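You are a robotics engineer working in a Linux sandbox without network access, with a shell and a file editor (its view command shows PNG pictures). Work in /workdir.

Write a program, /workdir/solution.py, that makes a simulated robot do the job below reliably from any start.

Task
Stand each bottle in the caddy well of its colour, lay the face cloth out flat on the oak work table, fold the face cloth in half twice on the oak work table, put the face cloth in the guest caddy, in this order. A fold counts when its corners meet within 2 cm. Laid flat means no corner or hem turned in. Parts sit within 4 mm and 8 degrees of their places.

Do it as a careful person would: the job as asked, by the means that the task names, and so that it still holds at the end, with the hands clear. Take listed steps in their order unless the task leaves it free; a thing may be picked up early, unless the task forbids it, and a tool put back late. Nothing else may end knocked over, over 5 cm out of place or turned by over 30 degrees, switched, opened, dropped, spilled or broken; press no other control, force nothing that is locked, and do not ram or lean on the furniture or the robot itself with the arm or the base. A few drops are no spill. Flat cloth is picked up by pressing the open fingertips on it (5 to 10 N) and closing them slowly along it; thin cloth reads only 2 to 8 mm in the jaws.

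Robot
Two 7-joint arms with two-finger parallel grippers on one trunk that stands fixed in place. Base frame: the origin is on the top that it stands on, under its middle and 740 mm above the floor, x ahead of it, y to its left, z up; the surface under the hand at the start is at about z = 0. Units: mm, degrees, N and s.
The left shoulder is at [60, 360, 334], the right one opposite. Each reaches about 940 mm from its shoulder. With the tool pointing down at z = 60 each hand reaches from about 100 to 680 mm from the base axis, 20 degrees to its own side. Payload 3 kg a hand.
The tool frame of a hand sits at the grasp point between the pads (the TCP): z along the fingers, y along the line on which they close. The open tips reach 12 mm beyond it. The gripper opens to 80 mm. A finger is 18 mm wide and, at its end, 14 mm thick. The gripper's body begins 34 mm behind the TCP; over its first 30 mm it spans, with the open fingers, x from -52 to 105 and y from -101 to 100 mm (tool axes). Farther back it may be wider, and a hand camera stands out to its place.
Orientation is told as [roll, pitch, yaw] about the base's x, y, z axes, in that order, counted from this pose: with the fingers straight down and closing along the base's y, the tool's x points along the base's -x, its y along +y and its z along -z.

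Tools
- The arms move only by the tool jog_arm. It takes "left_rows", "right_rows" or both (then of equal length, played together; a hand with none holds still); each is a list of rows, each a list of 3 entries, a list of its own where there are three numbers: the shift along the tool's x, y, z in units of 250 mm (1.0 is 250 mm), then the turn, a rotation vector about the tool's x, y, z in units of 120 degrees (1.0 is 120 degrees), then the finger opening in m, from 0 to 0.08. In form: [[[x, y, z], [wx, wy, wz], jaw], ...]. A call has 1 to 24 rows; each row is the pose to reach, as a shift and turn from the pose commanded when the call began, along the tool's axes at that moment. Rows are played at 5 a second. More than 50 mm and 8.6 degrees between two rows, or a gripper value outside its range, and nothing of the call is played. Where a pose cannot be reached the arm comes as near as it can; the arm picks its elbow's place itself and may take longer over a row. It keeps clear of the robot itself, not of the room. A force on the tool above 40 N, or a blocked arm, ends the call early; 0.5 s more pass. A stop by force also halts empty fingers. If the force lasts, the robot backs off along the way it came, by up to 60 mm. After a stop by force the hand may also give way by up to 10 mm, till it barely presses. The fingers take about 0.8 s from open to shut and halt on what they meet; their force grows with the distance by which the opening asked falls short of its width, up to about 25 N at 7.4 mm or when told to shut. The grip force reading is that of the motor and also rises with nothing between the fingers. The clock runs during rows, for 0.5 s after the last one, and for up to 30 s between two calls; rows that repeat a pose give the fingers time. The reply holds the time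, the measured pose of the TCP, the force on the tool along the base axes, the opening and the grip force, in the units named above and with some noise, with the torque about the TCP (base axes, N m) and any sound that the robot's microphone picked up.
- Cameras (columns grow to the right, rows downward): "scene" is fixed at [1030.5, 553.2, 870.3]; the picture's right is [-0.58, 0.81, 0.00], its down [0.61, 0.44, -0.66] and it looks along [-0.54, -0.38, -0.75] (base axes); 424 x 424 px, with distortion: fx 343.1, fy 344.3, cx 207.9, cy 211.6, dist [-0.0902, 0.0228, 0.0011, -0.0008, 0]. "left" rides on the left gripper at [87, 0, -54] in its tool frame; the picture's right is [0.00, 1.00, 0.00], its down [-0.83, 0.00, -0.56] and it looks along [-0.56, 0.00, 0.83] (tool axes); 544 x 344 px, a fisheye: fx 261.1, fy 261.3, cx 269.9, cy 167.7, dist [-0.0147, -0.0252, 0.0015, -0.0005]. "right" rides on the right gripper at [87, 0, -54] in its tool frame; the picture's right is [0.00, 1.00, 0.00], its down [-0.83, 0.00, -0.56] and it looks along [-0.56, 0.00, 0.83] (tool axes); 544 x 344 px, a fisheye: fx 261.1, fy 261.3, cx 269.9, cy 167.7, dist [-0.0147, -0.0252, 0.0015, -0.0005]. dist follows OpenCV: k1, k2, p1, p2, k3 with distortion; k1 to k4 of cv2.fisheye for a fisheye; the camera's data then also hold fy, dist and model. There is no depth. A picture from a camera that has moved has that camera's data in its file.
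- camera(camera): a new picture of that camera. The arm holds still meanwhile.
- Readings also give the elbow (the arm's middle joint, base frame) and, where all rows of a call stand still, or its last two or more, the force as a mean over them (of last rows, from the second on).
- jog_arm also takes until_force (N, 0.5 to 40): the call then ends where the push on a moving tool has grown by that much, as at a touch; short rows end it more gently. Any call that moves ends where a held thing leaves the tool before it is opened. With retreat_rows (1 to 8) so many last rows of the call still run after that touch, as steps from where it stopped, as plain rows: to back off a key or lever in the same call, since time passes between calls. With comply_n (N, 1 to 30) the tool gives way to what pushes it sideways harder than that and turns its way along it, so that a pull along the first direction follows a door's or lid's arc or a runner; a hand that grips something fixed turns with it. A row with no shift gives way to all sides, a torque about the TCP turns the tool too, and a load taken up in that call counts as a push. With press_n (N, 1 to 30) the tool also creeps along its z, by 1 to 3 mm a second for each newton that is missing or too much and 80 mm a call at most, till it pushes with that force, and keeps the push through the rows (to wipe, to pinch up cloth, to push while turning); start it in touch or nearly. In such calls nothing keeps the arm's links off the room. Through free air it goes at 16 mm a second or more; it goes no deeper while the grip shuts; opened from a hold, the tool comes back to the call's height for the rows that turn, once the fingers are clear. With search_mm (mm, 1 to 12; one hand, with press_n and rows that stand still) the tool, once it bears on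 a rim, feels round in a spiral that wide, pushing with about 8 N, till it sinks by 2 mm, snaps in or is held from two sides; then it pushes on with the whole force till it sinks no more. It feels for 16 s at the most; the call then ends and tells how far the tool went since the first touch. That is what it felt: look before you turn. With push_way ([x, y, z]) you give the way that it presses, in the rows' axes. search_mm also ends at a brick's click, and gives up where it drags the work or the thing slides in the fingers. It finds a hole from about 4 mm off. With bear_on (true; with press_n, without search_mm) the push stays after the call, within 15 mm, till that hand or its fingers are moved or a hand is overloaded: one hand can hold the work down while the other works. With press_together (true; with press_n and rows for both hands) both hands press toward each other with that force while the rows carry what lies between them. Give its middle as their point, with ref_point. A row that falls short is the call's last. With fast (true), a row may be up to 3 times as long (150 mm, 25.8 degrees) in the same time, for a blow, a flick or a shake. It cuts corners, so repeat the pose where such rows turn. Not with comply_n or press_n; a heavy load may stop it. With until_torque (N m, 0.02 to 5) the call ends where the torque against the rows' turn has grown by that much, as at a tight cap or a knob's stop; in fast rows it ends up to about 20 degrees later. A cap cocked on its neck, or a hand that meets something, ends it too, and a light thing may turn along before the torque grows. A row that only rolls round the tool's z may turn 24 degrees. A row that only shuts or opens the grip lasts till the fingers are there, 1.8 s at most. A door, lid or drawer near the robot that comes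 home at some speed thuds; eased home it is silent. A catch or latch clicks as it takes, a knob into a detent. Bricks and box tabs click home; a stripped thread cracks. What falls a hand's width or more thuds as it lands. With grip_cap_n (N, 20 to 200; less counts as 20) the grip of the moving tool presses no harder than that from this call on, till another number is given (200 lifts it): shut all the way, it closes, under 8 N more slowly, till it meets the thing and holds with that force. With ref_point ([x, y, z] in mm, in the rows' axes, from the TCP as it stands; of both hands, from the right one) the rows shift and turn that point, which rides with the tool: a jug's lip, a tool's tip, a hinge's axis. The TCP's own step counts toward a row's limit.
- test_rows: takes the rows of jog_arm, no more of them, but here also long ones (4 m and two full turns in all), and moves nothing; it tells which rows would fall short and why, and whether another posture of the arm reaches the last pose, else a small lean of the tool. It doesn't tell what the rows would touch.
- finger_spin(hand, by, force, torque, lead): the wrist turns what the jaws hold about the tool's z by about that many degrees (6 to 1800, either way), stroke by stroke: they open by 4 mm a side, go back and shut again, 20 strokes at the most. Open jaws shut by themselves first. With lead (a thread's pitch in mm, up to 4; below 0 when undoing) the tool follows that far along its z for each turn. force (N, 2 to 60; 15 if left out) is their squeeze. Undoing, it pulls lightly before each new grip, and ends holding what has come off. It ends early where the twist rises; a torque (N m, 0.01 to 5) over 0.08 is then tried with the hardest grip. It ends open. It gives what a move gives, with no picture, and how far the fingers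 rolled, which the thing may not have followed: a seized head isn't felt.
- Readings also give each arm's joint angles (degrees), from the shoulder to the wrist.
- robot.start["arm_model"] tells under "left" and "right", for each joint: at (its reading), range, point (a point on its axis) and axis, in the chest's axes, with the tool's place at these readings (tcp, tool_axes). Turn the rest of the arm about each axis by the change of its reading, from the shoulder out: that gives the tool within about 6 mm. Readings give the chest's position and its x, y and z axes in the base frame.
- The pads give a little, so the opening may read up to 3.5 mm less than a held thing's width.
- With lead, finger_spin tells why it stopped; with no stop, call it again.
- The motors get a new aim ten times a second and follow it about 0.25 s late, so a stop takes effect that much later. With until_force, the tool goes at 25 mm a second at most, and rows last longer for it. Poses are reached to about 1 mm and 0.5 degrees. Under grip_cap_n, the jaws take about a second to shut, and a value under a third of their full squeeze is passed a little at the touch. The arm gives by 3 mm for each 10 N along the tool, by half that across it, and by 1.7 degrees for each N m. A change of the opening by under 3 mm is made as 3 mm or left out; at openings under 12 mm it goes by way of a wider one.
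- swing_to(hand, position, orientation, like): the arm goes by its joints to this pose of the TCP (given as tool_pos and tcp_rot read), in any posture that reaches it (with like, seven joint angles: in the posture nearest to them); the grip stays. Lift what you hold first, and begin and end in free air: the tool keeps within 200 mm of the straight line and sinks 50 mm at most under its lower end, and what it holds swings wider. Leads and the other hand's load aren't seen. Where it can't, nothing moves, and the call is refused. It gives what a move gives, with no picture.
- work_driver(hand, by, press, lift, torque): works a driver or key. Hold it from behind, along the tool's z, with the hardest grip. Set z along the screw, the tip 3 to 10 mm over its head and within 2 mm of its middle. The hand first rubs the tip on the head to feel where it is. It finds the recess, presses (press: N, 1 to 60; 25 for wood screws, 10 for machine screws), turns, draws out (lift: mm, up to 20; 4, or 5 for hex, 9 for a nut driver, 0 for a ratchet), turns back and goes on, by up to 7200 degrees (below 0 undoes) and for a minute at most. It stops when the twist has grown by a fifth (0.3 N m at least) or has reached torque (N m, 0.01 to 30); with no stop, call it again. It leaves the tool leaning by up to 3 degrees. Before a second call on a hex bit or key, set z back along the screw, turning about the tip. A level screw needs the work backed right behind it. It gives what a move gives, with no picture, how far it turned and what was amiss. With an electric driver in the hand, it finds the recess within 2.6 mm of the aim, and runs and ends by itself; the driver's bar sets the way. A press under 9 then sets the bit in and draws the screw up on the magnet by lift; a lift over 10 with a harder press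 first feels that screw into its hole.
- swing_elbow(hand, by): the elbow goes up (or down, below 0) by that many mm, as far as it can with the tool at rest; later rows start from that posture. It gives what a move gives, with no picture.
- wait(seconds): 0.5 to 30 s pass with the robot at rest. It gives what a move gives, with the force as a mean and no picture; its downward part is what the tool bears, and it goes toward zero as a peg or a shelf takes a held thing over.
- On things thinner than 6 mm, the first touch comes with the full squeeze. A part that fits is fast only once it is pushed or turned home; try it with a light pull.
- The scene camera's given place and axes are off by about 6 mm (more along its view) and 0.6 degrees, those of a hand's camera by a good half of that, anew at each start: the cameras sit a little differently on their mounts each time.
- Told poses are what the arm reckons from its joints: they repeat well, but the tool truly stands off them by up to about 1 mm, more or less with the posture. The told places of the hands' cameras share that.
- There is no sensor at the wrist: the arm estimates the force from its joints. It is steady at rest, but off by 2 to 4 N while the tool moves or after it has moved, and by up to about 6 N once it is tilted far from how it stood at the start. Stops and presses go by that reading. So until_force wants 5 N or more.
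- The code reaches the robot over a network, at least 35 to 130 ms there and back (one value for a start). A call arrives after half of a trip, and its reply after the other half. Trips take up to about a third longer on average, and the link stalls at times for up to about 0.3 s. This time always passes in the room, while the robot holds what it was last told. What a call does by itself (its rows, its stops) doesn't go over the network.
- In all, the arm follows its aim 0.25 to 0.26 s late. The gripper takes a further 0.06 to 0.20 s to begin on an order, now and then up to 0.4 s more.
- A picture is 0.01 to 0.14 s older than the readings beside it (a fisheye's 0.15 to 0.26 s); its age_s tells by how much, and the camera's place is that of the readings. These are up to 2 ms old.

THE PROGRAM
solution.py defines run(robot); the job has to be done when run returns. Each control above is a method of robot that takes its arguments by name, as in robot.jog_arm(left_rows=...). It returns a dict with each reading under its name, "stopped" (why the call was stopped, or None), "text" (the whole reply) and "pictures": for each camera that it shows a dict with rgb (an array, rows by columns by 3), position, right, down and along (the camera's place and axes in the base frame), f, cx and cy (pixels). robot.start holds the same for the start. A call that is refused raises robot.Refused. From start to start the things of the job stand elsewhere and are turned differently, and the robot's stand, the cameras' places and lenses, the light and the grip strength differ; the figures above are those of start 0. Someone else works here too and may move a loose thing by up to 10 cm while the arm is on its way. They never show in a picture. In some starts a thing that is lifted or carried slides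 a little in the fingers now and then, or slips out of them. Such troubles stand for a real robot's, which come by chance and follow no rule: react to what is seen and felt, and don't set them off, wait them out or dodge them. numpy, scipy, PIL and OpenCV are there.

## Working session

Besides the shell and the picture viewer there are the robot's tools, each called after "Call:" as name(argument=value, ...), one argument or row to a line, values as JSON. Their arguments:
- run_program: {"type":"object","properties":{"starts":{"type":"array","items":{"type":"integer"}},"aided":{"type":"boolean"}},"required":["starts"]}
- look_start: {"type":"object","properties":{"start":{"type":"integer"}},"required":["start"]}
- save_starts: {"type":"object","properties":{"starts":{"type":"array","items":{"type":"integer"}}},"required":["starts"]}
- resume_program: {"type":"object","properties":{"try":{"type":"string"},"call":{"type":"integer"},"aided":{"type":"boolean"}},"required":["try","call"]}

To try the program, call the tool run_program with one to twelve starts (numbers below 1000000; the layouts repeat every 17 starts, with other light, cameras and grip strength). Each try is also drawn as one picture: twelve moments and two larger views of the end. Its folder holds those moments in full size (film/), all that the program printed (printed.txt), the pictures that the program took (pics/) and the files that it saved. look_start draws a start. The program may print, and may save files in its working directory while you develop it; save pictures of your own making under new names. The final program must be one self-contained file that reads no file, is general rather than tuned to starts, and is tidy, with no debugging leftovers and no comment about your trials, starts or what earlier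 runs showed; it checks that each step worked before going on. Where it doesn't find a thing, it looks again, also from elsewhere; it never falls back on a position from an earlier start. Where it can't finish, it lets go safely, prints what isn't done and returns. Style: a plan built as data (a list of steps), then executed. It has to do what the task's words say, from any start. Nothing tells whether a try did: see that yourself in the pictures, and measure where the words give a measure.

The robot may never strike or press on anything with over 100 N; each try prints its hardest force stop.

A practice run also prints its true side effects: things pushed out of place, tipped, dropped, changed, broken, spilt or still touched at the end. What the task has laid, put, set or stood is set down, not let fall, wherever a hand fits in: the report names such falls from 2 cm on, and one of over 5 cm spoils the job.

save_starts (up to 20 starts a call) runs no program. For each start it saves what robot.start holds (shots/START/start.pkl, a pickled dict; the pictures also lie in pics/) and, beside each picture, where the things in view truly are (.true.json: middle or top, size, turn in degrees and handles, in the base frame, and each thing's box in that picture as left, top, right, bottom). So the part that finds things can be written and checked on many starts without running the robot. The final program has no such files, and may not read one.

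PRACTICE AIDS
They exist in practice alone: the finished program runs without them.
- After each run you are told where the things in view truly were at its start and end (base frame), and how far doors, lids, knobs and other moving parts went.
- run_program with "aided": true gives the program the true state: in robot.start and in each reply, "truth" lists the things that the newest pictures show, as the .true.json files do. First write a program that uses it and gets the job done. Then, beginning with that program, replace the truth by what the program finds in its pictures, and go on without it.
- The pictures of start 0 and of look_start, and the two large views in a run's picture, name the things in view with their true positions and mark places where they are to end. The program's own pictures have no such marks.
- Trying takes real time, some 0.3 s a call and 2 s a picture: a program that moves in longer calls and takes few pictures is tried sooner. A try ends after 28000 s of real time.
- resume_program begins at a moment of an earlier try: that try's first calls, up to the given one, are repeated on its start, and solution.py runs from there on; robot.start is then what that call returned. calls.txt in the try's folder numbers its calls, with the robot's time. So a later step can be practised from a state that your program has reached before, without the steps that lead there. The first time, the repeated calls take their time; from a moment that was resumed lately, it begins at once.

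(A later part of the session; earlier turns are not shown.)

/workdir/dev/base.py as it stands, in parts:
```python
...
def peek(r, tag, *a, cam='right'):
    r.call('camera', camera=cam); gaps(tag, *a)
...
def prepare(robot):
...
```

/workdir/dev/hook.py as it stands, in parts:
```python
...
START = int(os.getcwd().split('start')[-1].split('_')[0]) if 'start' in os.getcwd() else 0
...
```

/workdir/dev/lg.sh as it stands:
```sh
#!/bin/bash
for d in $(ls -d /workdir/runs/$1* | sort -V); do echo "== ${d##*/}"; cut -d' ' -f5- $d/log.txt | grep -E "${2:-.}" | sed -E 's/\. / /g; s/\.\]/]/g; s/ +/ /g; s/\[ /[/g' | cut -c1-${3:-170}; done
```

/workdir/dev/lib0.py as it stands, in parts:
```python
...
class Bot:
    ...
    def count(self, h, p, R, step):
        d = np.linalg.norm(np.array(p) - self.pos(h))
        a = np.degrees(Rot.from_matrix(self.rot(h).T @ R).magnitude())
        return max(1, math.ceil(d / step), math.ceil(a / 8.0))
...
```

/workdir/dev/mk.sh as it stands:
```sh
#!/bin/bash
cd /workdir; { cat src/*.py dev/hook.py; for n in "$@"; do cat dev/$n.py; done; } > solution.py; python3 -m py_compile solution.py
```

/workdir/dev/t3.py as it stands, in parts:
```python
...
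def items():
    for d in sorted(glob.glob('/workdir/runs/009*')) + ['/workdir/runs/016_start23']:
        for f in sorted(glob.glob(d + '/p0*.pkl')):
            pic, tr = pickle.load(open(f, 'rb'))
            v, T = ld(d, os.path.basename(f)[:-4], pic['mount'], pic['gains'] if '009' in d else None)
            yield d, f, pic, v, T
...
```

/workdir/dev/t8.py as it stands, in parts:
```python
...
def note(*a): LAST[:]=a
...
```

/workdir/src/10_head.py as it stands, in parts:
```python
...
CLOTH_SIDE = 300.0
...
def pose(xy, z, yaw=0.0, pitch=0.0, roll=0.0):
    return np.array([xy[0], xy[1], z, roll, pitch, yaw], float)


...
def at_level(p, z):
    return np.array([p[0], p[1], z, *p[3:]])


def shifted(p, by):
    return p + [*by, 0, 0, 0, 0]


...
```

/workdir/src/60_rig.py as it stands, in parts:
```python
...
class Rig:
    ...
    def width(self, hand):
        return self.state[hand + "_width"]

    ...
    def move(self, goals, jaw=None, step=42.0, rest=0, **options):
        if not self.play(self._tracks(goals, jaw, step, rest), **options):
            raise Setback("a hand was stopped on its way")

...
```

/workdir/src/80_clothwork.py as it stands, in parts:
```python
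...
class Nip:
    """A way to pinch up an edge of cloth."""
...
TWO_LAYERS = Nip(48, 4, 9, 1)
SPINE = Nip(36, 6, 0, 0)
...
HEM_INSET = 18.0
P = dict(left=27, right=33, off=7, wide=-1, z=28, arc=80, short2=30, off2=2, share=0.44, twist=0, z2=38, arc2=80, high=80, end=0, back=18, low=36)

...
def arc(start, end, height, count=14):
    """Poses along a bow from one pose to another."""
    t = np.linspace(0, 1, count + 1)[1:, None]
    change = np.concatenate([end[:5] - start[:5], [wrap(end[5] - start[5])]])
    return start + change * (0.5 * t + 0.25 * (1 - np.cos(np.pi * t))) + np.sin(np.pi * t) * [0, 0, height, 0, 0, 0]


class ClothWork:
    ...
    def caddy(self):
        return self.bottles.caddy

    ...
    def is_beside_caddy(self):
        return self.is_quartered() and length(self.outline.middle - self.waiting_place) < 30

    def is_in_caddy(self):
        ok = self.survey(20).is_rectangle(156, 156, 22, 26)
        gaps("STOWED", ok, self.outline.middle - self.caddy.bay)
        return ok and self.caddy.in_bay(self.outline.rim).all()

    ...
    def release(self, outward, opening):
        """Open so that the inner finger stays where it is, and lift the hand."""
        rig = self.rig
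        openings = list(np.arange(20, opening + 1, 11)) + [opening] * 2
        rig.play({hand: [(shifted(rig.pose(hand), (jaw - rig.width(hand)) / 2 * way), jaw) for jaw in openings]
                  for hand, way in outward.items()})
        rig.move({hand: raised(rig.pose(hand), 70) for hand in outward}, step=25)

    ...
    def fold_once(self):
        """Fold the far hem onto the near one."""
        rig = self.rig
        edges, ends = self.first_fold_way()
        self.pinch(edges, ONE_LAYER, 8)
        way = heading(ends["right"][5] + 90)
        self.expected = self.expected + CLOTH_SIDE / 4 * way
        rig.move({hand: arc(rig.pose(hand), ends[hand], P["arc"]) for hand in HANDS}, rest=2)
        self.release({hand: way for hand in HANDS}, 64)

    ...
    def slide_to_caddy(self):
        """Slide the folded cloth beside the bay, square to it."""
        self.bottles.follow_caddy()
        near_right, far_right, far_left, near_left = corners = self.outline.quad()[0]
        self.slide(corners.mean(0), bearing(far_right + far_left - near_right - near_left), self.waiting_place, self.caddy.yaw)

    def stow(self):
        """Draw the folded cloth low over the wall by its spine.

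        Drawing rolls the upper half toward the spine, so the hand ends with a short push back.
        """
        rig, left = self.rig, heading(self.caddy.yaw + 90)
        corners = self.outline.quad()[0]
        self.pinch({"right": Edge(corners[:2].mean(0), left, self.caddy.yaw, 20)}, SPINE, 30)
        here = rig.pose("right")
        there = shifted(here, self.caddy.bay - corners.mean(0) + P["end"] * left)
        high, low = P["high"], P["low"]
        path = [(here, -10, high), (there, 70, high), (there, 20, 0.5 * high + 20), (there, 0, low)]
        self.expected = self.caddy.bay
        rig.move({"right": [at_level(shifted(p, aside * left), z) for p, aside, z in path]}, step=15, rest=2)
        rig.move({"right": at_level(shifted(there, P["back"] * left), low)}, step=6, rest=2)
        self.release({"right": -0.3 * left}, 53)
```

```bash
cd /workdir; dev/lg.sh 024 "FOLD|STOWED|SETBACK|VAR|^!" 140
```

```text
== 024_start12
FOLD1 [-1 3 7] [-11 13 3] | True 
FOLD2 [0 3 6] [1 14 10] [14 12 19] 18 | True 
VAR (12, 75) 
FOLD2 [0 3 6] [0 13 10] [12 11 19] 16 | True 
STOWED [2 0 6] [9 4 13] [24 -5 20] 25 | True [6.67 0.57] mid [7 1] bay [291.0, -425.0] top 43.0 
== 024_start13
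FOLD1 [3 4 12] [4 9 16] | True 
FOLD2 [1 3 5] [0 13 8] [-2 4 18] 13 | True 
VAR (20, 75) 
FOLD2 [2 4 5] [1 13 8] [-2 3 18] 13 | True 
STOWED [5 -1 8] [11 5 10] [9 -11 20] 16 | False [2.03 4.92] mid [2 4] bay [290.0, -425.0] top 48.0 
== 024_start14
FOLD1 [-8 2 10] [-4 9 6] | True 
FOLD2 [-8 2 6] [-11 8 11] [-1 1 19] 14 | True 
VAR (28, 75) 
FOLD2 [-8 2 6] [-12 7 11] [-1 0 19] 14 | True 
STOWED [-3 4 6] [-9 11 11] [-1 0 19] 14 | True [1.1 10.18] mid [4 9] bay [290.0, -325.0] top 43.0 
== 024_start15
FOLD1 [-6 1 11] [1 9 7] | True 
FOLD2 [-5 2 7] [-1 13 9] [-4 3 19] 13 | True 
VAR (12, 110) 
FOLD2 [-5 1 7] [-1 12 9] [-6 1 18] 12 | True 
STOWED [1 4 7] [5 12 10] [-3 -8 18] 22 | True [0.36 5.82] mid [0 3] bay [290.0, -425.0] top 41.0 
== 024_start16
FOLD1 [-3 0 8] [1 11 8] | True 
FOLD2 [-2 1 6] [2 15 7] [-1 5 18] 15 | True 
VAR (20, 110) 
FOLD2 [-2 1 6] [2 14 6] [-2 3 18] 14 | True 
STOWED [4 -2 6] [9 11 9] [-3 -7 18] 22 | True [1.56 1.42] mid [1 -2] bay [290.0, -325.0] top 41.0 
== 024_start17
FOLD1 [0 0 11] [2 10 7] | True 
FOLD2 [0 0 6] [5 13 8] [2 4 19] 14 | True 
VAR (28, 110) 
FOLD2 [0 0 6] [5 13 8] [1 2 18] 14 | True 
STOWED [4 0 7] [7 11 10] [2 -9 19] 21 | True [-3.32 2.24] mid [-5 -2] bay [340.0, -325.0] top 42.0 
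```

```bash
cd /workdir; cat > dev/f1.py <<'E'
import sys,glob,re,numpy as np
rows=[]
for pre in sys.argv[1:]:
  for d in sorted(glob.glob(f'/workdir/runs/{pre}*')):
    L=open(d+'/log.txt').read().split('\n')
    k=[i for i,l in enumerate(L) if ' FOLD1 ' in l]
    if not k: continue
    k=k[0]
    nums=lambda s:[float(x) for x in re.findall(r'-?\d+\.?\d*',s)]
    nips=[l for l in L[:k] if '] nip ' in l]
    if len(nips)!=2: continue
    nip=nums(nips[-1].split('] nip')[1])
    q=[l for l in L[:k] if '] quad ' in l]
    flat=np.array(nums(q[-2].split('TRUE')[1])[:12]).reshape(4,3); est=np.array(nums(q[-2].split('] quad')[1])[:8]).reshape(4,2)
    half=np.array(nums(q[-1].split('TRUE')[1])[:12]).reshape(4,3); sides=nums(q[-1].split('] quad')[1])[8:13]
    g=nums(L[k].split('FOLD1')[1])[:6]
    f2=[l for l in L[k:] if ' FOLD2 ' in l]; g2=nums(f2[0].split('FOLD2')[1])[:10] if f2 else []
    err=est[::-1]-flat[:,:2]
    print(d.split('/')[-1].replace('_start','_').ljust(8),'nip',*[f'{v:4.1f}' for v in nip],'far z',int(flat[1,2]),int(flat[2,2]),'err',*[f'{e[0]:.0f},{e[1]:.0f}' for e in err],'| G',*[f'{v:3.0f}' for v in g],'| moved',*(half[[0,3],:2]-flat[[0,3],:2]).astype(int).ravel(),'| S',*[f'{v:.0f}' for v in sides],'| F2',*[f'{g2[i]:.0f}' for i in (0,1,3,4,6,7,9) if g2])
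E
python3 dev/f1.py 021 022 023 024; grep quad runs/024_start13/log.txt | tail -1 | cut -c1-200
```

```text
021_204  nip 16.2  6.0 17.8  4.0 far z 10 5 err 0,1 4,3 1,1 1,-1 | G  -1   1  13   6   3  13 | moved 3 0 -1 1 | S 147 307 143 303 8 | F2 -1 1 9 19 -1 4 21
022_0    nip 16.4  3.0 16.1  6.7 far z 9 4 err 0,1 3,2 1,0 1,1 | G  -1   7   8   1  10  15 | moved -2 -3 8 0 | S 137 308 146 306 8 | F2 -1 7 1 9 3 8 9
022_2    nip 15.6  8.3 15.0  4.0 far z 7 3 err 0,-1 2,1 1,-3 2,-2 | G   3   2  12   2   8  16 | moved -3 -1 5 0 | S 149 310 145 300 7 | F2 2 2 1 15 -1 3 15
022_3    nip 15.3  2.8 15.4  3.4 far z 13 4 err 1,-0 5,0 1,-3 1,-2 | G  -9   5   4 -16  10   0 | moved 4 -1 -3 4 | S 152 308 148 302 8 | F2 -10 5 -10 21 5 8 23
022_4    nip 19.4  2.9 15.1  5.4 far z 7 4 err 0,1 2,2 -2,-1 0,-0 | G   5   3  11   1   9  16 | moved -3 1 5 0 | S 149 307 146 306 6 | F2 4 3 4 11 5 5 12
022_5    nip 15.5  8.6 14.9  6.5 far z 8 3 err 0,1 1,3 -1,-1 1,0 | G  -1   1  10   1   7  15 | moved 0 0 3 0 | S 149 309 147 302 7 | F2 -1 0 3 13 1 1 14
023_10   nip 15.7  2.9 16.5  3.2 far z 10 4 err 0,1 3,3 0,0 2,1 | G  -6   0   5  -2   8   6 | moved 0 -2 6 0 | S 138 309 147 301 8 | F2 -6 0 -8 8 -1 1 11
023_11   nip 15.5  8.7 14.7  4.4 far z 8 3 err 0,-0 1,1 -1,-3 0,0 | G  -2   4  11   1  11  15 | moved 2 -1 5 -1 | S 149 308 145 307 7 | F2 -2 4 2 12 2 4 12
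023_6    nip 16.2  7.9 14.9  4.3 far z 9 3 err -0,0 2,1 0,-2 0,-1 | G   0   2   9   1   9  15 | moved 1 -1 5 -1 | S 150 308 145 305 7 | F2 0 2 0 14 -1 4 14
023_7    nip 15.3  7.5 15.7  6.0 far z 12 4 err -1,0 2,2 -1,-1 2,1 | G   1   3  10   3   9  15 | moved 0 0 4 0 | S 145 306 143 303 6 | F2 1 3 2 14 0 4 14
023_8    nip 15.8  8.5 15.5  4.4 far z 10 4 err 1,1 4,4 0,1 0,1 | G   1   3  12   3   8  16 | moved 1 -1 1 0 | S 150 307 146 304 7 | F2 1 3 4 14 3 4 15
023_9    nip 16.3  7.3 15.0  5.7 far z 11 3 err 0,1 4,3 2,-2 1,-1 | G   1   2  10  -1  11  16 | moved -2 1 4 -1 | S 150 308 146 308 8 | F2 1 3 3 14 3 5 14
024_12   nip 16.7  7.4 15.0  7.2 far z 11 4 err 1,2 4,2 1,-0 1,0 | G  -1   3   7 -11  13   3 | moved -1 0 6 -1 | S 144 306 147 306 10 | F2 0 3 1 14 14 12 18
024_13   nip 16.6  5.6 14.7  4.2 far z 7 3 err 0,0 0,1 -0,-1 1,-0 | G   3   4  12   4   9  16 | moved -1 1 2 1 | S 147 307 146 306 7 | F2 1 3 0 13 -2 4 13
024_14   nip 15.7  2.7 16.2  3.0 far z 9 3 err -1,-0 2,1 0,-0 0,-2 | G  -8   2  10  -4   9   6 | moved 5 0 7 -1 | S 139 304 146 302 9 | F2 -8 2 -11 8 -1 1 14
024_15   nip 15.3  2.9 16.1  8.0 far z 7 4 err 1,1 2,2 1,-1 2,-1 | G  -6   1  11   1   9   7 | moved 4 5 5 2 | S 145 305 145 304 6 | F2 -5 2 -1 13 -4 3 13
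024_16   nip 15.5  5.0 15.9  7.6 far z 9 4 err -0,1 3,4 1,-0 1,0 | G  -3   0   8   1  11   8 | moved 2 -1 2 0 | S 147 308 146 301 6 | F2 -2 1 2 15 -1 5 15
024_17   nip 16.1  6.9 15.8  7.8 far z 9 4 err 1,2 3,4 -1,-0 1,1 | G   0   0  11   2  10   7 | moved 1 2 3 0 | S 145 307 145 302 6 | F2 0 0 5 13 2 4 14
[188s w624 c81 p19] quad [[223.8, -500.1], [356.9, -497.9], [377.5, -359.0], [223.5, -336.7]] [133.05 140.48 155.62 163.32] 11.02 cloth TRUE [[222, -345, 8], [227, -346, 16], [233, -340, 18], [231, -3
```

```bash
cd /workdir; python3 - <<'E'
def sub(f, a, b):
    s=open(f).read(); assert s.count(a)==1, (f,a,s.count(a)); open(f,'w').write(s.replace(a,b))
f='src/80_clothwork.py'
sub(f,'left=27, right=33,','left=28, right=34, thin=6,')
sub(f,'high=80, end=0, back=18, low=36)','high=75, end=-6, back=28, low=36, nip=SPINE, rel=-0.3)')
sub(f,'''        self.expected = self.expected + CLOTH_SIDE / 4 * way
        rig.move({hand: arc(rig.pose(hand), ends[hand]''','''        ends = {hand: shifted(end, -P["thin"] * (rig.width(hand) < 3.6) * way) for hand, end in ends.items()}
        self.expected = self.expected + CLOTH_SIDE / 4 * way
        rig.move({hand: arc(rig.pose(hand), ends[hand]''')
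sub(f,'self.caddy.yaw, 20)}, SPINE, 30)','self.caddy.yaw, 20)}, P["nip"], 30)\n        peek(rig, "NIP", rig.pose("right")[2], rig.width("right"))')
sub(f,'''        rig.move({"right": at_level(shifted(there, P["back"] * left), low)}, step=6, rest=2)
        self.release({"right": -0.3 * left}, 53)''','''        peek(rig, "LAID")
        rig.move({"right": at_level(shifted(there, P["back"] * left), low)}, step=6, rest=2)
        peek(rig, "BACK")
        self.release({"right": P["rel"] * left}, 53)''')
E
cat > dev/s3.py <<'E'
def run(robot):
    rig, job, cloth = prepare(robot)
    V = [dict(), dict(high=60), dict(back=15, low=32, rel=1), dict(nip=Nip(48, 6, 0, 0)), dict(nip=Nip(28, 6, 0, 0)), dict(back=20, low=32, nip=TWO_LAYERS, rel=0.3)][START % 6]
    P.update(V); note('VAR', V)
    cloth.slide_to_caddy(); cloth.is_beside_caddy(); cloth.stow(); cloth.is_in_caddy()
E
cat > dev/st.py <<'E'
import sys,glob,re,numpy as np
nums=lambda s:[float(x) for x in re.findall(r'-?\d+\.?\d*',s)]
out=[]
for pre in sys.argv[1:]:
  for d in sorted(glob.glob(f'/workdir/runs/{pre}*')):
    L=open(d+'/log.txt').read().split('\n'); st={}; var=''
    for l in L:
        m=re.search(r'\] (FOLD2|NIP|LAID|BACK|STOWED) (.*)',l)
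        if m: st[m.group(1)]=nums(m.group(2))
        if '] VAR' in l: var=l.split('VAR')[1].replace("'",'').replace('opening=','').replace('outside=','').replace('tilt=','').replace('scoop=','')
    if 'STOWED' not in st: out.append((var,d+' no stow')); continue
    g=lambda k:np.array(st[k][:9]).reshape(3,3)[:,:2]
    f=lambda a:' '.join(f'{x:3.0f},{y:3.0f}' for x,y in a)
    mid=[l for l in L if '] STOWED' in l][-1].split('mid')[1].split('bay')[0]
    s=f"{d.split('start')[-1]:>4} F2 {f(g('FOLD2'))} ={st['FOLD2'][9]:2.0f}"
    for k in ('NIP','LAID','BACK'):
        if k in st: dd=g(k)-g('FOLD2'); s+=f" {k[0]} {dd[1,1]:3.0f}{dd[2,1]:4.0f}"
    s+=f" | d {f(g('STOWED')-g('FOLD2'))} -> {st['STOWED'][9]:2.0f} mid{mid}"+(f"w{st['NIP'][-1]}" if 'NIP' in st else '')
    out.append((var,s))
last=None
for v,s in sorted(out):
    if v!=last: print('#',v); last=v
    print(s)
E
dev/mk.sh base s3
```

```text
(no output)
```

Call:
run_program(
  starts=[24,25,26,27,28,29,30,31,32,33,34,35],
  aided=true,
)

```text
start 24: the program ran to its end; ended at 190 s after 84 calls; force stops 0; side effects: none; picture: runs/025_start24/film.png
truly, at the start (base frame, mm): after sun bottle middle [313.0, 275.0, 44.0], turned -102.0 degrees; bath foam bottle middle [393.0, 155.0, 44.0], turned -93.0 degrees; hand wash bottle middle [385.0, 368.0, 39.0], turned 127.0 degrees; bath salts bottle middle [313.0, 155.0, 37.0], turned -75.0 degrees; shampoo bottle middle [353.0, 215.0, 44.0], turned -66.0 degrees; face cloth middle [338.0, -141.0, 12.0], its own corners [[389.0, -24.0, 3.0], [303.0, 26.0, 3.0], [252.0, -257.0, 10.0], [365.0, -306.0, 6.0]], 42% lying open; oak work table top [303.0, -100.0, 0.0], turned -90.0 degrees; guest caddy top [290.0, -425.0, 5.0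], turned -90.0 degrees; toiletries tray middle [353.0, 215.0, 6.0], turned -90.0 degrees
truly, at the end (base frame, mm): after sun bottle middle [313.0, 275.0, 44.0], turned -102.0 degrees; bath foam bottle middle [393.0, 155.0, 44.0], turned -93.0 degrees; hand wash bottle middle [385.0, 368.0, 39.0], turned 127.0 degrees; bath salts bottle middle [313.0, 155.0, 37.0], turned -75.0 degrees; shampoo bottle middle [353.0, 215.0, 44.0], turned -66.0 degrees; face cloth middle [281.0, -434.0, 18.0], its own corners [[201.0, -365.0, 8.0], [207.0, -370.0, 16.0], [207.0, -365.0, 22.0], [208.0, -384.0, 28.0]], 26% lying open; oak work table top [303.0, -100.0, 0.0], turned -90.0 degrees; guest caddy top [290.0, -425.0, 5.0], turned -90.0 degrees; guest caddy middle [328.0, -425.0, 14.0], turned -90.0 degrees; yellow t-shirt middle [591.0, -471.0, 32.0], its own corners (two of the hem, then the upper outer ends) [[512.0, -475.0, 1.0], [584.0, -467.0, 1.0], [640.0, -569.0, 1.0], [536.0, -394.0, 1.0]], the middle of its top edge [675.0, -493.0, 5.0], 20% lying open

start 25: the program ran to its end; ended at 184 s after 84 calls; force stops 0; side effects: none; picture: runs/025_start25/film.png
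truly, at the start (base frame, mm): after sun bottle middle [381.0, 284.0, 44.0], turned -106.0 degrees; bath foam bottle middle [452.0, 158.0, 44.0], turned -97.0 degrees; hand wash bottle middle [438.0, 284.0, 44.0], turned 102.0 degrees; bath salts bottle middle [373.0, 164.0, 37.0], turned -79.0 degrees; shampoo bottle middle [417.0, 221.0, 44.0], turned -70.0 degrees; face cloth middle [378.0, -86.0, 12.0], its own corners [[429.0, 29.0, 3.0], [344.0, 81.0, 4.0], [292.0, -203.0, 10.0], [412.0, -254.0, 3.0]], 43% lying open; oak work table top [353.0, -100.0, 0.0], turned -90.0 degrees; guest caddy top [341.0, -425.0, 5.0], turned -90.0 degrees; toiletries tray middle [417.0, 221.0, 6.0], turned -94.0 degrees; yellow t-shirt middle [641.0, -471.0, 32.0], its own corners (two of the hem, then the upper outer ends) [[562.0, -475.0, 1.0], [634.0, -467.0, 1.0], [690.0, -569.0, 1.0], [586.0, -394.0, 1.0]], the middle of its top edge [725.0, -493.0, 5.0], 20% lying open; guest caddy middle [378.0, -425.0, 14.0], turned -90.0 degrees
truly, at the end (base frame, mm): after sun bottle middle [381.0, 284.0, 44.0], turned -106.0 degrees; bath foam bottle middle [452.0, 158.0, 44.0], turned -97.0 degrees; hand wash bottle middle [438.0, 284.0, 44.0], turned 102.0 degrees; bath salts bottle middle [373.0, 164.0, 37.0], turned -79.0 degrees; shampoo bottle middle [417.0, 221.0, 44.0], turned -70.0 degrees; face cloth middle [337.0, -413.0, 27.0], its own corners [[257.0, -371.0, 3.0], [261.0, -374.0, 10.0], [269.0, -378.0, 15.0], [269.0, -385.0, 20.0]], 19% lying open; oak work table top [353.0, -100.0, 0.0], turned -90.0 degrees; guest caddy top [362.0, -525.0, 5.0], turned -79.0 degrees; guest caddy middle [398.0, -518.0, 14.0], turned -79.0 degrees; yellow t-shirt middle [641.0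, -471.0, 32.0], its own corners (two of the hem, then the upper outer ends) [[562.0, -475.0, 2.0], [634.0, -467.0, 1.0], [690.0, -569.0, 1.0], [586.0, -394.0, 1.0]], the middle of its top edge [725.0, -493.0, 5.0], 20% lying open

start 26: the program ran to its end; ended at 195 s after 85 calls; force stops 0; side effects: none; picture: runs/025_start26/film.png
truly, at the start (base frame, mm): after sun bottle middle [313.0, 275.0, 44.0], turned -102.0 degrees; bath foam bottle middle [393.0, 155.0, 44.0], turned -93.0 degrees; hand wash bottle middle [454.0, 292.0, 39.0], turned 46.0 degrees; bath salts bottle middle [313.0, 155.0, 37.0], turned -75.0 degrees; shampoo bottle middle [353.0, 215.0, 44.0], turned -66.0 degrees; face cloth middle [322.0, -113.0, 12.0], its own corners [[381.0, -1.0, 3.0], [299.0, 55.0, 4.0], [228.0, -224.0, 10.0], [344.0, -283.0, 3.0]], 43% lying open; oak work table top [303.0, -100.0, 0.0], turned -90.0 degrees; guest caddy top [290.0, -425.0, 5.0], turned -90.0 degrees; toiletries tray middle [353.0, 215.0, 6.0], turned -90.0 degrees
truly, at the end (base frame, mm): after sun bottle middle [313.0, 275.0, 44.0], turned -102.0 degrees; bath foam bottle middle [393.0, 155.0, 44.0], turned -93.0 degrees; hand wash bottle middle [454.0, 292.0, 39.0], turned 46.0 degrees; bath salts bottle middle [313.0, 155.0, 37.0], turned -75.0 degrees; shampoo bottle middle [353.0, 215.0, 44.0], turned -66.0 degrees; face cloth middle [297.0, -416.0, 20.0], its own corners [[226.0, -351.0, 8.0], [235.0, -350.0, 14.0], [229.0, -342.0, 17.0], [219.0, -356.0, 24.0]], 26% lying open; oak work table top [303.0, -100.0, 0.0], turned -90.0 degrees; guest caddy top [291.0, -424.0, 5.0], turned -90.0 degrees; guest caddy middle [328.0, -424.0, 14.0],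 turned -90.0 degrees; yellow t-shirt middle [591.0, -471.0, 32.0], its own corners (two of the hem, then the upper outer ends) [[512.0, -476.0, 1.0], [584.0, -467.0, 1.0], [640.0, -569.0, 1.0], [536.0, -394.0, 1.0]], the middle of its top edge [675.0, -493.0, 5.0], 20% lying open

start 27: the program ran to its end; ended at 186 s after 84 calls; force stops 0; side effects: none; picture: runs/025_start27/film.png
truly, at the start (base frame, mm): after sun bottle middle [320.0, 273.0, 44.0], turned -98.0 degrees; bath foam bottle middle [408.0, 158.0, 44.0], turned -89.0 degrees; hand wash bottle middle [403.0, 367.0, 39.0], turned -107.0 degrees; bath salts bottle middle [328.0, 153.0, 37.0], turned -71.0 degrees; shampoo bottle middle [364.0, 216.0, 44.0], turned -62.0 degrees; face cloth middle [323.0, -108.0, 12.0], its own corners [[375.0, 8.0, 3.0], [290.0, 60.0, 3.0], [236.0, -223.0, 10.0], [356.0, -275.0, 3.0]], 43% lying open; oak work table top [303.0, -100.0, 0.0], turned -90.0 degrees; guest caddy top [291.0, -425.0, 5.0], turned -90.0 degrees; toiletries tray middle [364.0, 216.0, 6.0], turned -86.0 degrees; yellow t-shirt middle [591.0, -471.0, 32.0], its own corners (two of the hem, then the upper outer ends) [[512.0, -475.0, 1.0], [584.0, -467.0, 1.0], [640.0, -569.0, 1.0], [536.0, -394.0, 1.0]], the middle of its top edge [675.0, -493.0, 5.0], 20% lying open
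truly, at the end (base frame, mm): after sun bottle middle [320.0, 273.0, 44.0], turned -98.0 degrees; bath foam bottle middle [408.0, 158.0, 44.0], turned -90.0 degrees; hand wash bottle middle [403.0, 367.0, 39.0], turned -107.0 degrees; bath salts bottle middle [328.0, 153.0, 37.0], turned -71.0 degrees; shampoo bottle middle [364.0, 216.0, 44.0], turned -62.0 degrees; face cloth middle [296.0, -422.0, 20.0], its own corners [[226.0, -349.0, 8.0], [236.0, -348.0, 14.0], [242.0, -337.0, 15.0], [234.0, -352.0, 27.0]], 25% lying open; oak work table top [303.0, -100.0, 0.0], turned -90.0 degrees; guest caddy top [290.0, -425.0, 5.0], turned -90.0 degrees; guest caddy middle [328.0, -425.0, 14.0], turned -90.0 degrees; yellow t-shirt middle [591.0, -471.0, 32.0], its own corners (two of the hem, then the upper outer ends) [[512.0, -475.0, 1.0], [584.0, -467.0, 1.0], [640.0, -569.0, 1.0], [536.0, -394.0, 1.0]], the middle of its top edge [675.0, -493.0, 5.0], 20% lying open

start 28: the program ran to its end; ended at 198 s after 84 calls; force stops 0; side effects: none; picture: runs/025_start28/film.png
truly, at the start (base frame, mm): after sun bottle middle [313.0, 375.0, 44.0], turned -102.0 degrees; bath foam bottle middle [393.0, 255.0, 44.0], turned -93.0 degrees; hand wash bottle middle [382.0, 469.0, 39.0], turned 18.0 degrees; bath salts bottle middle [313.0, 255.0, 37.0], turned -75.0 degrees; shampoo bottle middle [353.0, 315.0, 44.0], turned -66.0 degrees; face cloth middle [311.0, -40.0, 12.0], its own corners [[367.0, 74.0, 3.0], [284.0, 128.0, 3.0], [222.0, -153.0, 10.0], [330.0, -206.0, 8.0]], 42% lying open; oak work table top [303.0, 0.0, 0.0], turned -90.0 degrees; guest caddy top [291.0, -325.0, 5.0], turned -90.0 degrees; toiletries tray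 middle [353.0, 315.0, 6.0], turned -90.0 degrees
truly, at the end (base frame, mm): after sun bottle middle [313.0, 375.0, 44.0], turned -102.0 degrees; bath foam bottle middle [393.0, 255.0, 44.0], turned -93.0 degrees; hand wash bottle middle [382.0, 469.0, 39.0], turned 18.0 degrees; bath salts bottle middle [313.0, 255.0, 37.0], turned -75.0 degrees; shampoo bottle middle [353.0, 315.0, 44.0], turned -66.0 degrees; face cloth middle [290.0, -326.0, 20.0], its own corners [[217.0, -258.0, 8.0], [219.0, -258.0, 14.0], [229.0, -247.0, 17.0], [222.0, -266.0, 26.0]], 25% lying open; oak work table top [303.0, 0.0, 0.0], turned -90.0 degrees; guest caddy top [290.0, -325.0, 5.0], turned -90.0 degrees; guest caddy middle [328.0, -325.0, 14.0], turned -90.0 degrees; yellow t-shirt middle [591.0, -371.0, 32.0], its own corners (two of the hem, then the upper outer ends) [[512.0, -375.0, 1.0], [584.0, -367.0, 1.0], [640.0, -469.0, 1.0], [536.0, -294.0, 1.0]], the middle of its top edge [675.0, -393.0, 5.0], 20% lying open; toiletries tray middle [353.0, 315.0, 6.0], turned -90.0 degrees

start 29: the program ran to its end; ended at 192 s after 85 calls; force stops 0; side effects: none; picture: runs/025_start29/film.png
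truly, at the start (base frame, mm): after sun bottle middle [325.0, 279.0, 44.0], turned -111.0 degrees; bath foam bottle middle [385.0, 148.0, 44.0], turned -102.0 degrees; hand wash bottle middle [438.0, 371.0, 39.0], turned 166.0 degrees; bath salts bottle middle [306.0, 161.0, 37.0], turned -84.0 degrees; shampoo bottle middle [355.0, 213.0, 44.0], turned -75.0 degrees; face cloth middle [327.0, -117.0, 12.0], its own corners [[385.0, -5.0, 3.0], [303.0, 51.0, 3.0], [234.0, -228.0, 10.0], [350.0, -287.0, 3.0]], 43% lying open; oak work table top [303.0, -100.0, 0.0], turned -90.0 degrees; guest caddy top [290.0, -425.0, 5.0], turned -90.0 degrees; toiletries tray middle [355.0, 213.0, 6.0], turned -99.0 degrees
truly, at the end (base frame, mm): after sun bottle middle [325.0, 279.0, 44.0], turned -111.0 degrees; bath foam bottle middle [383.0, 146.0, 44.0], turned -113.0 degrees; hand wash bottle middle [438.0, 371.0, 39.0], turned 166.0 degrees; bath salts bottle middle [306.0, 161.0, 37.0], turned -84.0 degrees; shampoo bottle middle [355.0, 213.0, 44.0], turned -75.0 degrees; face cloth middle [290.0, -415.0, 19.0], its own corners [[220.0, -348.0, 8.0], [225.0, -345.0, 13.0], [219.0, -339.0, 17.0], [215.0, -348.0, 27.0]], 26% lying open; oak work table top [303.0, -100.0, 0.0], turned -90.0 degrees; guest caddy top [290.0, -425.0, 5.0], turned -90.0 degrees; guest caddy middle [328.0, -425.0, 14.0], turned -90.0 degrees; yellow t-shirt middle [591.0, -471.0, 32.0], its own corners (two of the hem, then the upper outer ends) [[512.0, -476.0, 1.0], [584.0, -467.0, 1.0], [640.0, -569.0, 1.0], [536.0, -394.0, 1.0]], the middle of its top edge [675.0, -493.0, 5.0], 20% lying open

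start 30: the program ran to its end; ended at 191 s after 84 calls; force stops 0; side effects: none; picture: runs/025_start30/film.png
truly, at the start (base frame, mm): after sun bottle middle [303.0, 277.0, 44.0], turned -84.0 degrees; bath foam bottle middle [415.0, 186.0, 44.0], turned -75.0 degrees; hand wash bottle middle [357.0, 299.0, 44.0], turned 132.0 degrees; bath salts bottle middle [339.0, 162.0, 37.0], turned -57.0 degrees; shampoo bottle middle [359.0, 232.0, 44.0], turned -48.0 degrees; face cloth middle [356.0, -128.0, 12.0], its own corners [[411.0, -14.0, 3.0], [327.0, 40.0, 3.0], [266.0, -241.0, 10.0], [384.0, -296.0, 3.0]], 43% lying open; oak work table top [303.0, -100.0, 0.0], turned -90.0 degrees; guest caddy top [290.0, -425.0, 5.0], turned -90.0 degrees; toiletries tray middle [359.0, 232.0, 6.0], turned -72.0 degrees
truly, at the end (base frame, mm): after sun bottle middle [303.0, 277.0, 44.0], turned -84.0 degrees; bath foam bottle middle [415.0, 186.0, 44.0], turned -75.0 degrees; hand wash bottle middle [357.0, 299.0, 44.0], turned 132.0 degrees; bath salts bottle middle [339.0, 162.0, 37.0], turned -57.0 degrees; shampoo bottle middle [359.0, 232.0, 44.0], turned -48.0 degrees; face cloth middle [287.0, -434.0, 19.0], its own corners [[212.0, -367.0, 8.0], [213.0, -370.0, 14.0], [216.0, -362.0, 17.0], [210.0, -373.0, 28.0]], 26% lying open; oak work table top [303.0, -100.0, 0.0], turned -90.0 degrees; guest caddy top [290.0, -425.0, 5.0], turned -90.0 degrees; guest caddy middle [328.0, -425.0, 14.0], turned -90.0 degrees; yellow t-shirt middle [591.0, -471.0, 32.0], its own corners (two of the hem, then the upper outer ends) [[512.0, -476.0, 1.0], [584.0, -467.0, 1.0], [640.0, -569.0, 1.0], [536.0, -394.0, 1.0]], the middle of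 its top edge [675.0, -493.0, 5.0], 20% lying open

start 31: the program ran to its end; ended at 171 s after 74 calls; force stops 0; side effects: none; picture: runs/025_start31/film.png
truly, at the start (base frame, mm): after sun bottle middle [325.0, 373.0, 44.0], turned -96.0 degrees; bath foam bottle middle [416.0, 261.0, 44.0], turned -87.0 degrees; hand wash bottle middle [432.0, 456.0, 39.0], turned 152.0 degrees; bath salts bottle middle [337.0, 253.0, 37.0], turned -69.0 degrees; shampoo bottle middle [371.0, 317.0, 44.0], turned -60.0 degrees; face cloth middle [378.0, -9.0, 12.0], its own corners [[415.0, 112.0, 3.0], [324.0, 153.0, 3.0], [307.0, -135.0, 10.0], [432.0, -171.0, 3.0]], 43% lying open; oak work table top [303.0, 0.0, 0.0], turned -90.0 degrees; guest caddy top [290.0, -325.0, 5.0], turned -90.0 degrees; toiletries tray middle [371.0, 317.0, 6.0], turned -84.0 degrees
truly, at the end (base frame, mm): after sun bottle middle [325.0, 373.0, 44.0], turned -96.0 degrees; bath foam bottle middle [416.0, 261.0, 44.0], turned -87.0 degrees; hand wash bottle middle [432.0, 456.0, 39.0], turned 152.0 degrees; bath salts bottle middle [337.0, 253.0, 37.0], turned -69.0 degrees; shampoo bottle middle [371.0, 317.0, 44.0], turned -60.0 degrees; face cloth middle [289.0, -315.0, 26.0], its own corners [[214.0, -277.0, 3.0], [221.0, -282.0, 9.0], [224.0, -257.0, 3.0], [219.0, -271.0, 18.0]], 21% lying open; oak work table top [303.0, 0.0, 0.0], turned -90.0 degrees; guest caddy top [319.0, -424.0, 5.0], turned -80.0 degrees; guest caddy middle [356.0, -418.0, 14.0], turned -80.0 degrees; yellow t-shirt middle [591.0, -370.0, 32.0], its own corners (two of the hem, then the upper outer ends) [[513.0, -374.0, 1.0], [584.0, -367.0, 1.0], [640.0, -469.0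, 1.0], [536.0, -294.0, 1.0]], the middle of its top edge [675.0, -393.0, 5.0], 20% lying open; toiletries tray middle [371.0, 317.0, 6.0], turned -84.0 degrees

start 32: the program ran to its end; ended at 186 s after 85 calls; force stops 0; side effects: none; picture: runs/025_start32/film.png
truly, at the start (base frame, mm): after sun bottle middle [313.0, 275.0, 44.0], turned -102.0 degrees; bath foam bottle middle [393.0, 155.0, 44.0], turned -93.0 degrees; hand wash bottle middle [354.0, 347.0, 39.0], turned 39.0 degrees; bath salts bottle middle [313.0, 155.0, 37.0], turned -75.0 degrees; shampoo bottle middle [353.0, 215.0, 44.0], turned -66.0 degrees; face cloth middle [345.0, -77.0, 12.0], its own corners [[398.0, 38.0, 3.0], [313.0, 91.0, 3.0], [257.0, -191.0, 10.0], [376.0, -245.0, 3.0]], 42% lying open; oak work table top [303.0, -100.0, 0.0], turned -90.0 degrees; guest caddy top [291.0, -425.0, 5.0], turned -90.0 degrees; toiletries tray middle [353.0, 215.0, 6.0], turned -90.0 degrees
truly, at the end (base frame, mm): after sun bottle middle [313.0, 275.0, 44.0], turned -102.0 degrees; bath foam bottle middle [393.0, 155.0, 44.0], turned -93.0 degrees; hand wash bottle middle [354.0, 347.0, 39.0], turned 39.0 degrees; bath salts bottle middle [313.0, 155.0, 37.0], turned -75.0 degrees; shampoo bottle middle [353.0, 215.0, 44.0], turned -66.0 degrees; face cloth middle [288.0, -416.0, 19.0], its own corners [[214.0, -359.0, 8.0], [217.0, -345.0, 13.0], [223.0, -338.0, 12.0], [217.0, -351.0, 25.0]], 26% lying open; oak work table top [303.0, -100.0, 0.0], turned -90.0 degrees; guest caddy top [291.0, -425.0, 5.0], turned -90.0 degrees; guest caddy middle [328.0, -425.0, 14.0], turned -90.0 degrees; yellow t-shirt middle [591.0, -471.0, 32.0], its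 own corners (two of the hem, then the upper outer ends) [[512.0, -475.0, 1.0], [584.0, -467.0, 1.0], [640.0, -569.0, 1.0], [536.0, -394.0, 1.0]], the middle of its top edge [675.0, -493.0, 5.0], 20% lying open

start 33: the program ran to its end; ended at 162 s after 74 calls; force stops 0; side effects: none; picture: runs/025_start33/film.png
truly, at the start (base frame, mm): after sun bottle middle [306.0, 375.0, 44.0], turned -101.0 degrees; bath foam bottle middle [388.0, 257.0, 44.0], turned -92.0 degrees; hand wash bottle middle [454.0, 372.0, 39.0], turned -108.0 degrees; bath salts bottle middle [308.0, 255.0, 37.0], turned -74.0 degrees; shampoo bottle middle [347.0, 316.0, 44.0], turned -65.0 degrees; face cloth middle [375.0, -4.0, 12.0], its own corners [[428.0, 111.0, 3.0], [343.0, 164.0, 3.0], [288.0, -119.0, 10.0], [407.0, -172.0, 3.0]], 42% lying open; oak work table top [303.0, 0.0, 0.0], turned -90.0 degrees; toiletries tray middle [347.0, 316.0, 6.0], turned -89.0 degrees
truly, at the end (base frame, mm): after sun bottle middle [306.0, 375.0, 44.0], turned -101.0 degrees; bath foam bottle middle [388.0, 257.0, 44.0], turned -92.0 degrees; hand wash bottle middle [454.0, 372.0, 39.0], turned -108.0 degrees; bath salts bottle middle [308.0, 255.0, 37.0], turned -74.0 degrees; shampoo bottle middle [347.0, 316.0, 44.0], turned -65.0 degrees; face cloth middle [297.0, -323.0, 19.0], its own corners [[223.0, -257.0, 8.0], [232.0, -247.0, 14.0], [242.0, -235.0, 17.0], [229.0, -251.0, 27.0]], 26% lying open; oak work table top [303.0, 0.0, 0.0], turned -90.0 degrees; guest caddy top [290.0, -325.0, 5.0], turned -90.0 degrees; guest caddy middle [328.0, -325.0, 14.0], turned -90.0 degrees; yellow t-shirt middle [591.0, -371.0, 32.0], its own corners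 (two of the hem, then the upper outer ends) [[512.0, -376.0, 1.0], [584.0, -367.0, 1.0], [640.0, -469.0, 1.0], [536.0, -294.0, 1.0]], the middle of its top edge [675.0, -393.0, 5.0], 20% lying open; toiletries tray middle [347.0, 316.0, 6.0], turned -89.0 degrees

start 34: the program crashed; ended at 153 s after 67 calls; force stops 0; side effects: none; picture: runs/025_start34/film.png
truly, at the start (base frame, mm): after sun bottle middle [363.0, 375.0, 44.0], turned -102.0 degrees; bath foam bottle middle [443.0, 255.0, 44.0], turned -93.0 degrees; hand wash bottle middle [504.0, 411.0, 39.0], turned 60.0 degrees; bath salts bottle middle [363.0, 255.0, 37.0], turned -75.0 degrees; shampoo bottle middle [403.0, 315.0, 44.0], turned -66.0 degrees; face cloth middle [416.0, -17.0, 12.0], its own corners [[471.0, 97.0, 3.0], [387.0, 151.0, 3.0], [327.0, -131.0, 10.0], [445.0, -185.0, 3.0]], 43% lying open; oak work table top [353.0, 0.0, 0.0], turned -90.0 degrees; guest caddy top [340.0, -325.0, 5.0], turned -90.0 degrees; toiletries tray middle [403.0, 315.0, 6.0], turned -90.0 degrees
truly, at the end (base frame, mm): bath foam bottle middle [443.0, 255.0, 44.0], turned -93.0 degrees; hand wash bottle middle [504.0, 411.0, 39.0], turned 60.0 degrees; bath salts bottle middle [363.0, 255.0, 37.0], turned -75.0 degrees; shampoo bottle middle [403.0, 315.0, 44.0], turned -66.0 degrees; face cloth middle [338.0, -93.0, 12.0], its own corners [[266.0, -24.0, 3.0], [268.0, -22.0, 8.0], [269.0, -15.0, 13.0], [265.0, -30.0, 21.0]], 28% lying open; oak work table top [353.0, 0.0, 0.0], turned -90.0 degrees; guest caddy top [340.0, -325.0, 5.0], turned -90.0 degrees; guest caddy middle [378.0, -325.0, 14.0], turned -90.0 degrees; yellow t-shirt middle [641.0, -371.0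, 32.0], its own corners (two of the hem, then the upper outer ends) [[562.0, -376.0, 1.0], [634.0, -367.0, 1.0], [690.0, -469.0, 1.0], [586.0, -294.0, 1.0]], the middle of its top edge [725.0, -393.0, 5.0], 20% lying open; toiletries tray middle [403.0, 315.0, 6.0], turned -90.0 degrees
Traceback (most recent call last):
  File "solution.py", line 1497, in run
    cloth.slide_to_caddy(); cloth.is_beside_caddy(); cloth.stow(); cloth.is_in_caddy()
                                                     ~~~~~~~~~~^^
  File "solution.py", line 1371, in stow
    rig.move({"right": [at_level(shifted(p, aside * left), z) for p, aside, z in path]}, step=15, rest=2)
    ~~~~~~~~^^^^^^^^^^^^^^^^^^^^^^^^^^^^^^^^^^^^^^^^^^^^^^^^^^^^^^^^^^^^^^^^^^^^^^^^^^^^^^^^^^^^^^^^^^^^^
  File "solution.py", line 759, in move
    if not self.play(self._tracks(goals, jaw, step, rest), **options):
           ~~~~~~~~~^^^^^^^^^^^^^^^^^^^^^^^^^^^^^^^^^^^^^^^^^^^^^^^^^
  File "solution.py", line 727, in play
    raise Setback("it slipped out of the fingers")
<run_path>.Setback: it slipped out of the fingers

start 35: the program ran to its end; ended at 182 s after 85 calls; force stops 0; side effects: none; picture: runs/025_start35/film.png
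truly, at the start (base frame, mm): after sun bottle middle [333.0, 292.0, 44.0], turned -104.0 degrees; bath foam bottle middle [408.0, 169.0, 44.0], turned -95.0 degrees; hand wash bottle middle [413.0, 289.0, 44.0], turned -86.0 degrees; bath salts bottle middle [328.0, 172.0, 37.0], turned -77.0 degrees; shampoo bottle middle [371.0, 231.0, 44.0], turned -68.0 degrees; face cloth middle [306.0, -154.0, 14.0], its own corners [[365.0, -41.0, 3.0], [281.0, 13.0, 3.0], [214.0, -264.0, 11.0], [313.0, -313.0, 35.0]], 41% lying open; oak work table top [303.0, -100.0, 0.0], turned -90.0 degrees; guest caddy top [290.0, -425.0, 5.0], turned -90.0 degrees; toiletries tray middle [371.0, 231.0, 6.0], turned -92.0 degrees
truly, at the end (base frame, mm): after sun bottle middle [333.0, 292.0, 44.0], turned -104.0 degrees; bath foam bottle middle [408.0, 169.0, 44.0], turned -95.0 degrees; hand wash bottle middle [413.0, 289.0, 44.0], turned -86.0 degrees; bath salts bottle middle [328.0, 172.0, 37.0], turned -77.0 degrees; shampoo bottle middle [371.0, 231.0, 44.0], turned -68.0 degrees; face cloth middle [292.0, -413.0, 19.0], its own corners [[224.0, -337.0, 8.0], [233.0, -339.0, 16.0], [227.0, -336.0, 21.0], [223.0, -350.0, 28.0]], 25% lying open; oak work table top [303.0, -100.0, 0.0], turned -90.0 degrees; guest caddy top [290.0, -425.0, 5.0], turned -90.0 degrees; guest caddy middle [328.0, -425.0, 14.0], turned -90.0 degrees; yellow t-shirt middle [591.0, -471.0, 32.0], its own corners (two of the hem, then the upper outer ends) [[512.0, -476.0, 1.0], [584.0, -467.0, 1.0], [640.0, -569.0, 1.0], [536.0, -394.0, 1.0]], the middle of its top edge [675.0, -493.0, 5.0], 20% lying open
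```

```bash
cd /workdir; python3 dev/st.py 025; python3 dev/f1.py 025 | sed -E 's/ far z.*\| G/ G/; s/\| moved[^|]*//'; grep -h -E " ! |SETBACK" runs/025*/log.txt | cut -c1-200
```

```text
#  {back: 15, low: 32, rel: 1} 
  26 F2   5,  3   1, 15  -2,  1 =15 N  -3  -4 L -18 -21 B -17 -19 | d   4, -2   2, -6  -5, -6 -> 17 mid [6. 8.] w7.4
  32 F2   1,  1   3, 13   1,  3 =13 N  -1  -6 L  -9 -18 B  -8 -17 | d   2, 13   6,  8   2,  5 -> 23 mid [-3.  9.] w8.3
#  {back: 20, low: 32, nip: Nip(48, 4, 9, 1), rel: 0.3} 
  29 F2   3,  3  -1, 13   1,  4 =13 N  -1  -1 L -12 -17 B  -6 -10 | d   2,  0   0, -4  -6, -4 -> 10 mid [ 0. 10.] w12.2
  35 F2   3, -3  -1,  6  -2, -7 =13 N   0   0 L -10 -12 B  -7  -9 | d   6,  1   4, -5   1, -6 -> 15 mid [ 2. 12.] w10.1
#  {high: 60} 
  25 F2   0,  4   2, 11   0,  2 =11 N  -1  -5 L -21 -35 B -19 -17 | d   4, -7  10,-18  12,-16 -> 18 mid [-25. 112.] w8.8
  31 F2   0,  1   1, 16  -1,  5 =16 N   0  -1 L -12 -21 B  -5  -7 | d   7, -6   9,  4   6,  1 -> 25 mid [-30. 109.] w9.1
#  {nip: Nip(28, 6, 0, 0)} 
  28 F2   3,  3   2, 14  -1,  2 =14 N   0  -3 L  -6 -15 B  -5 -13 | d  -1, -3  10, -3   6,-10 -> 20 mid [ 0. -1.] w8.5
/workdir/runs/025_start34 no stow
#  {nip: Nip(48, 6, 0, 0)} 
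  27 F2   5,  4   3, 13  -2,  1 =13 N  -1  -3 L -13 -17 B  -5  -8 | d   5, -3  13, -1  10, -4 -> 20 mid [6. 3.] w9.0
  33 F2   2,  4   7, 16  -2,  4 =17 N  -1  -3 L  -9 -13 B   6   2 | d   7,  6  12,  6   8,  2 -> 29 mid [7. 2.] w10.1
#  {} 
  24 F2   2, -2   3,  8   7, -8 =16 N   0  -1 L  -9 -13 B  -8 -11 | d   4, -3   3, -8   0,-11 -> 20 mid [-9. -9.] w8.7
  30 F2   0,  3   1, 15   0,  2 =15 N  -1  -3 L -13 -17 B -11 -15 | d   1, -6   3,-10  -2, -8 -> 13 mid [-3. -9.] w8.1
025_24   nip 16.2  8.7 16.0  7.0 G   3  -2  10   3   6   5 | S 141 308 147 301 6 | F2 3 -1 4 8 11 -4 14
025_25   nip 16.8  6.6 15.1  6.5 G   1   4  12   3   9  16 | S 148 308 144 306 8 | F2 -1 4 2 11 0 4 11
025_26   nip 21.4  2.7 14.3  3.9 G   5   2  11   3  10  17 | S 148 307 147 305 8 | F2 5 3 2 15 -1 3 15
025_27   nip 15.5  8.3 14.8  6.1 G   5   4  10   3  10  16 | S 148 307 147 304 7 | F2 5 4 3 13 -1 3 13
025_28   nip 18.4  4.8 15.1  6.1 G   2   3  10   5   8  15 | S 146 307 145 306 7 | F2 2 3 2 14 -1 3 14
025_29   nip 15.3  8.2 15.4  6.1 G   3   2  13  -1  12  17 | S 152 308 144 304 9 | F2 3 3 -1 13 2 5 13
025_30   nip 16.1  7.6 15.1  3.9 G  -1   3  11   0   9  17 | S 150 309 145 305 8 | F2 0 3 0 15 0 5 15
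025_31   nip 17.7  5.1 14.2  4.2 G   2   1  14   1   8  16 | S 149 307 147 305 8 | F2 1 2 1 16 1 6 16
025_32   nip 15.0  8.3 14.7  6.2 G   2   0  13   1   9  15 | S 149 308 144 306 7 | F2 1 1 3 13 2 4 13
025_33   nip 17.4  6.1 14.2  6.1 G   3   3  14   5  12   6 | S 146 303 144 306 7 | F2 2 3 7 15 -1 5 17
025_34   nip 15.4  8.4 14.7  6.3 G   2   2  11   4  10  17 | S 148 307 145 303 6 | F2 2 2 3 11 0 1 11
025_35   nip 15.0  7.8 16.6  3.6 G   3  -3  10   2   8   6 | S 140 307 147 299 7 | F2 2 -3 -1 6 -2 -5 11
[153s w352 c67 p17] ! jog_arm ['stopped in row 4 (right hand): the held thing left the tool; the commanded pose is now the measured one'] 
```

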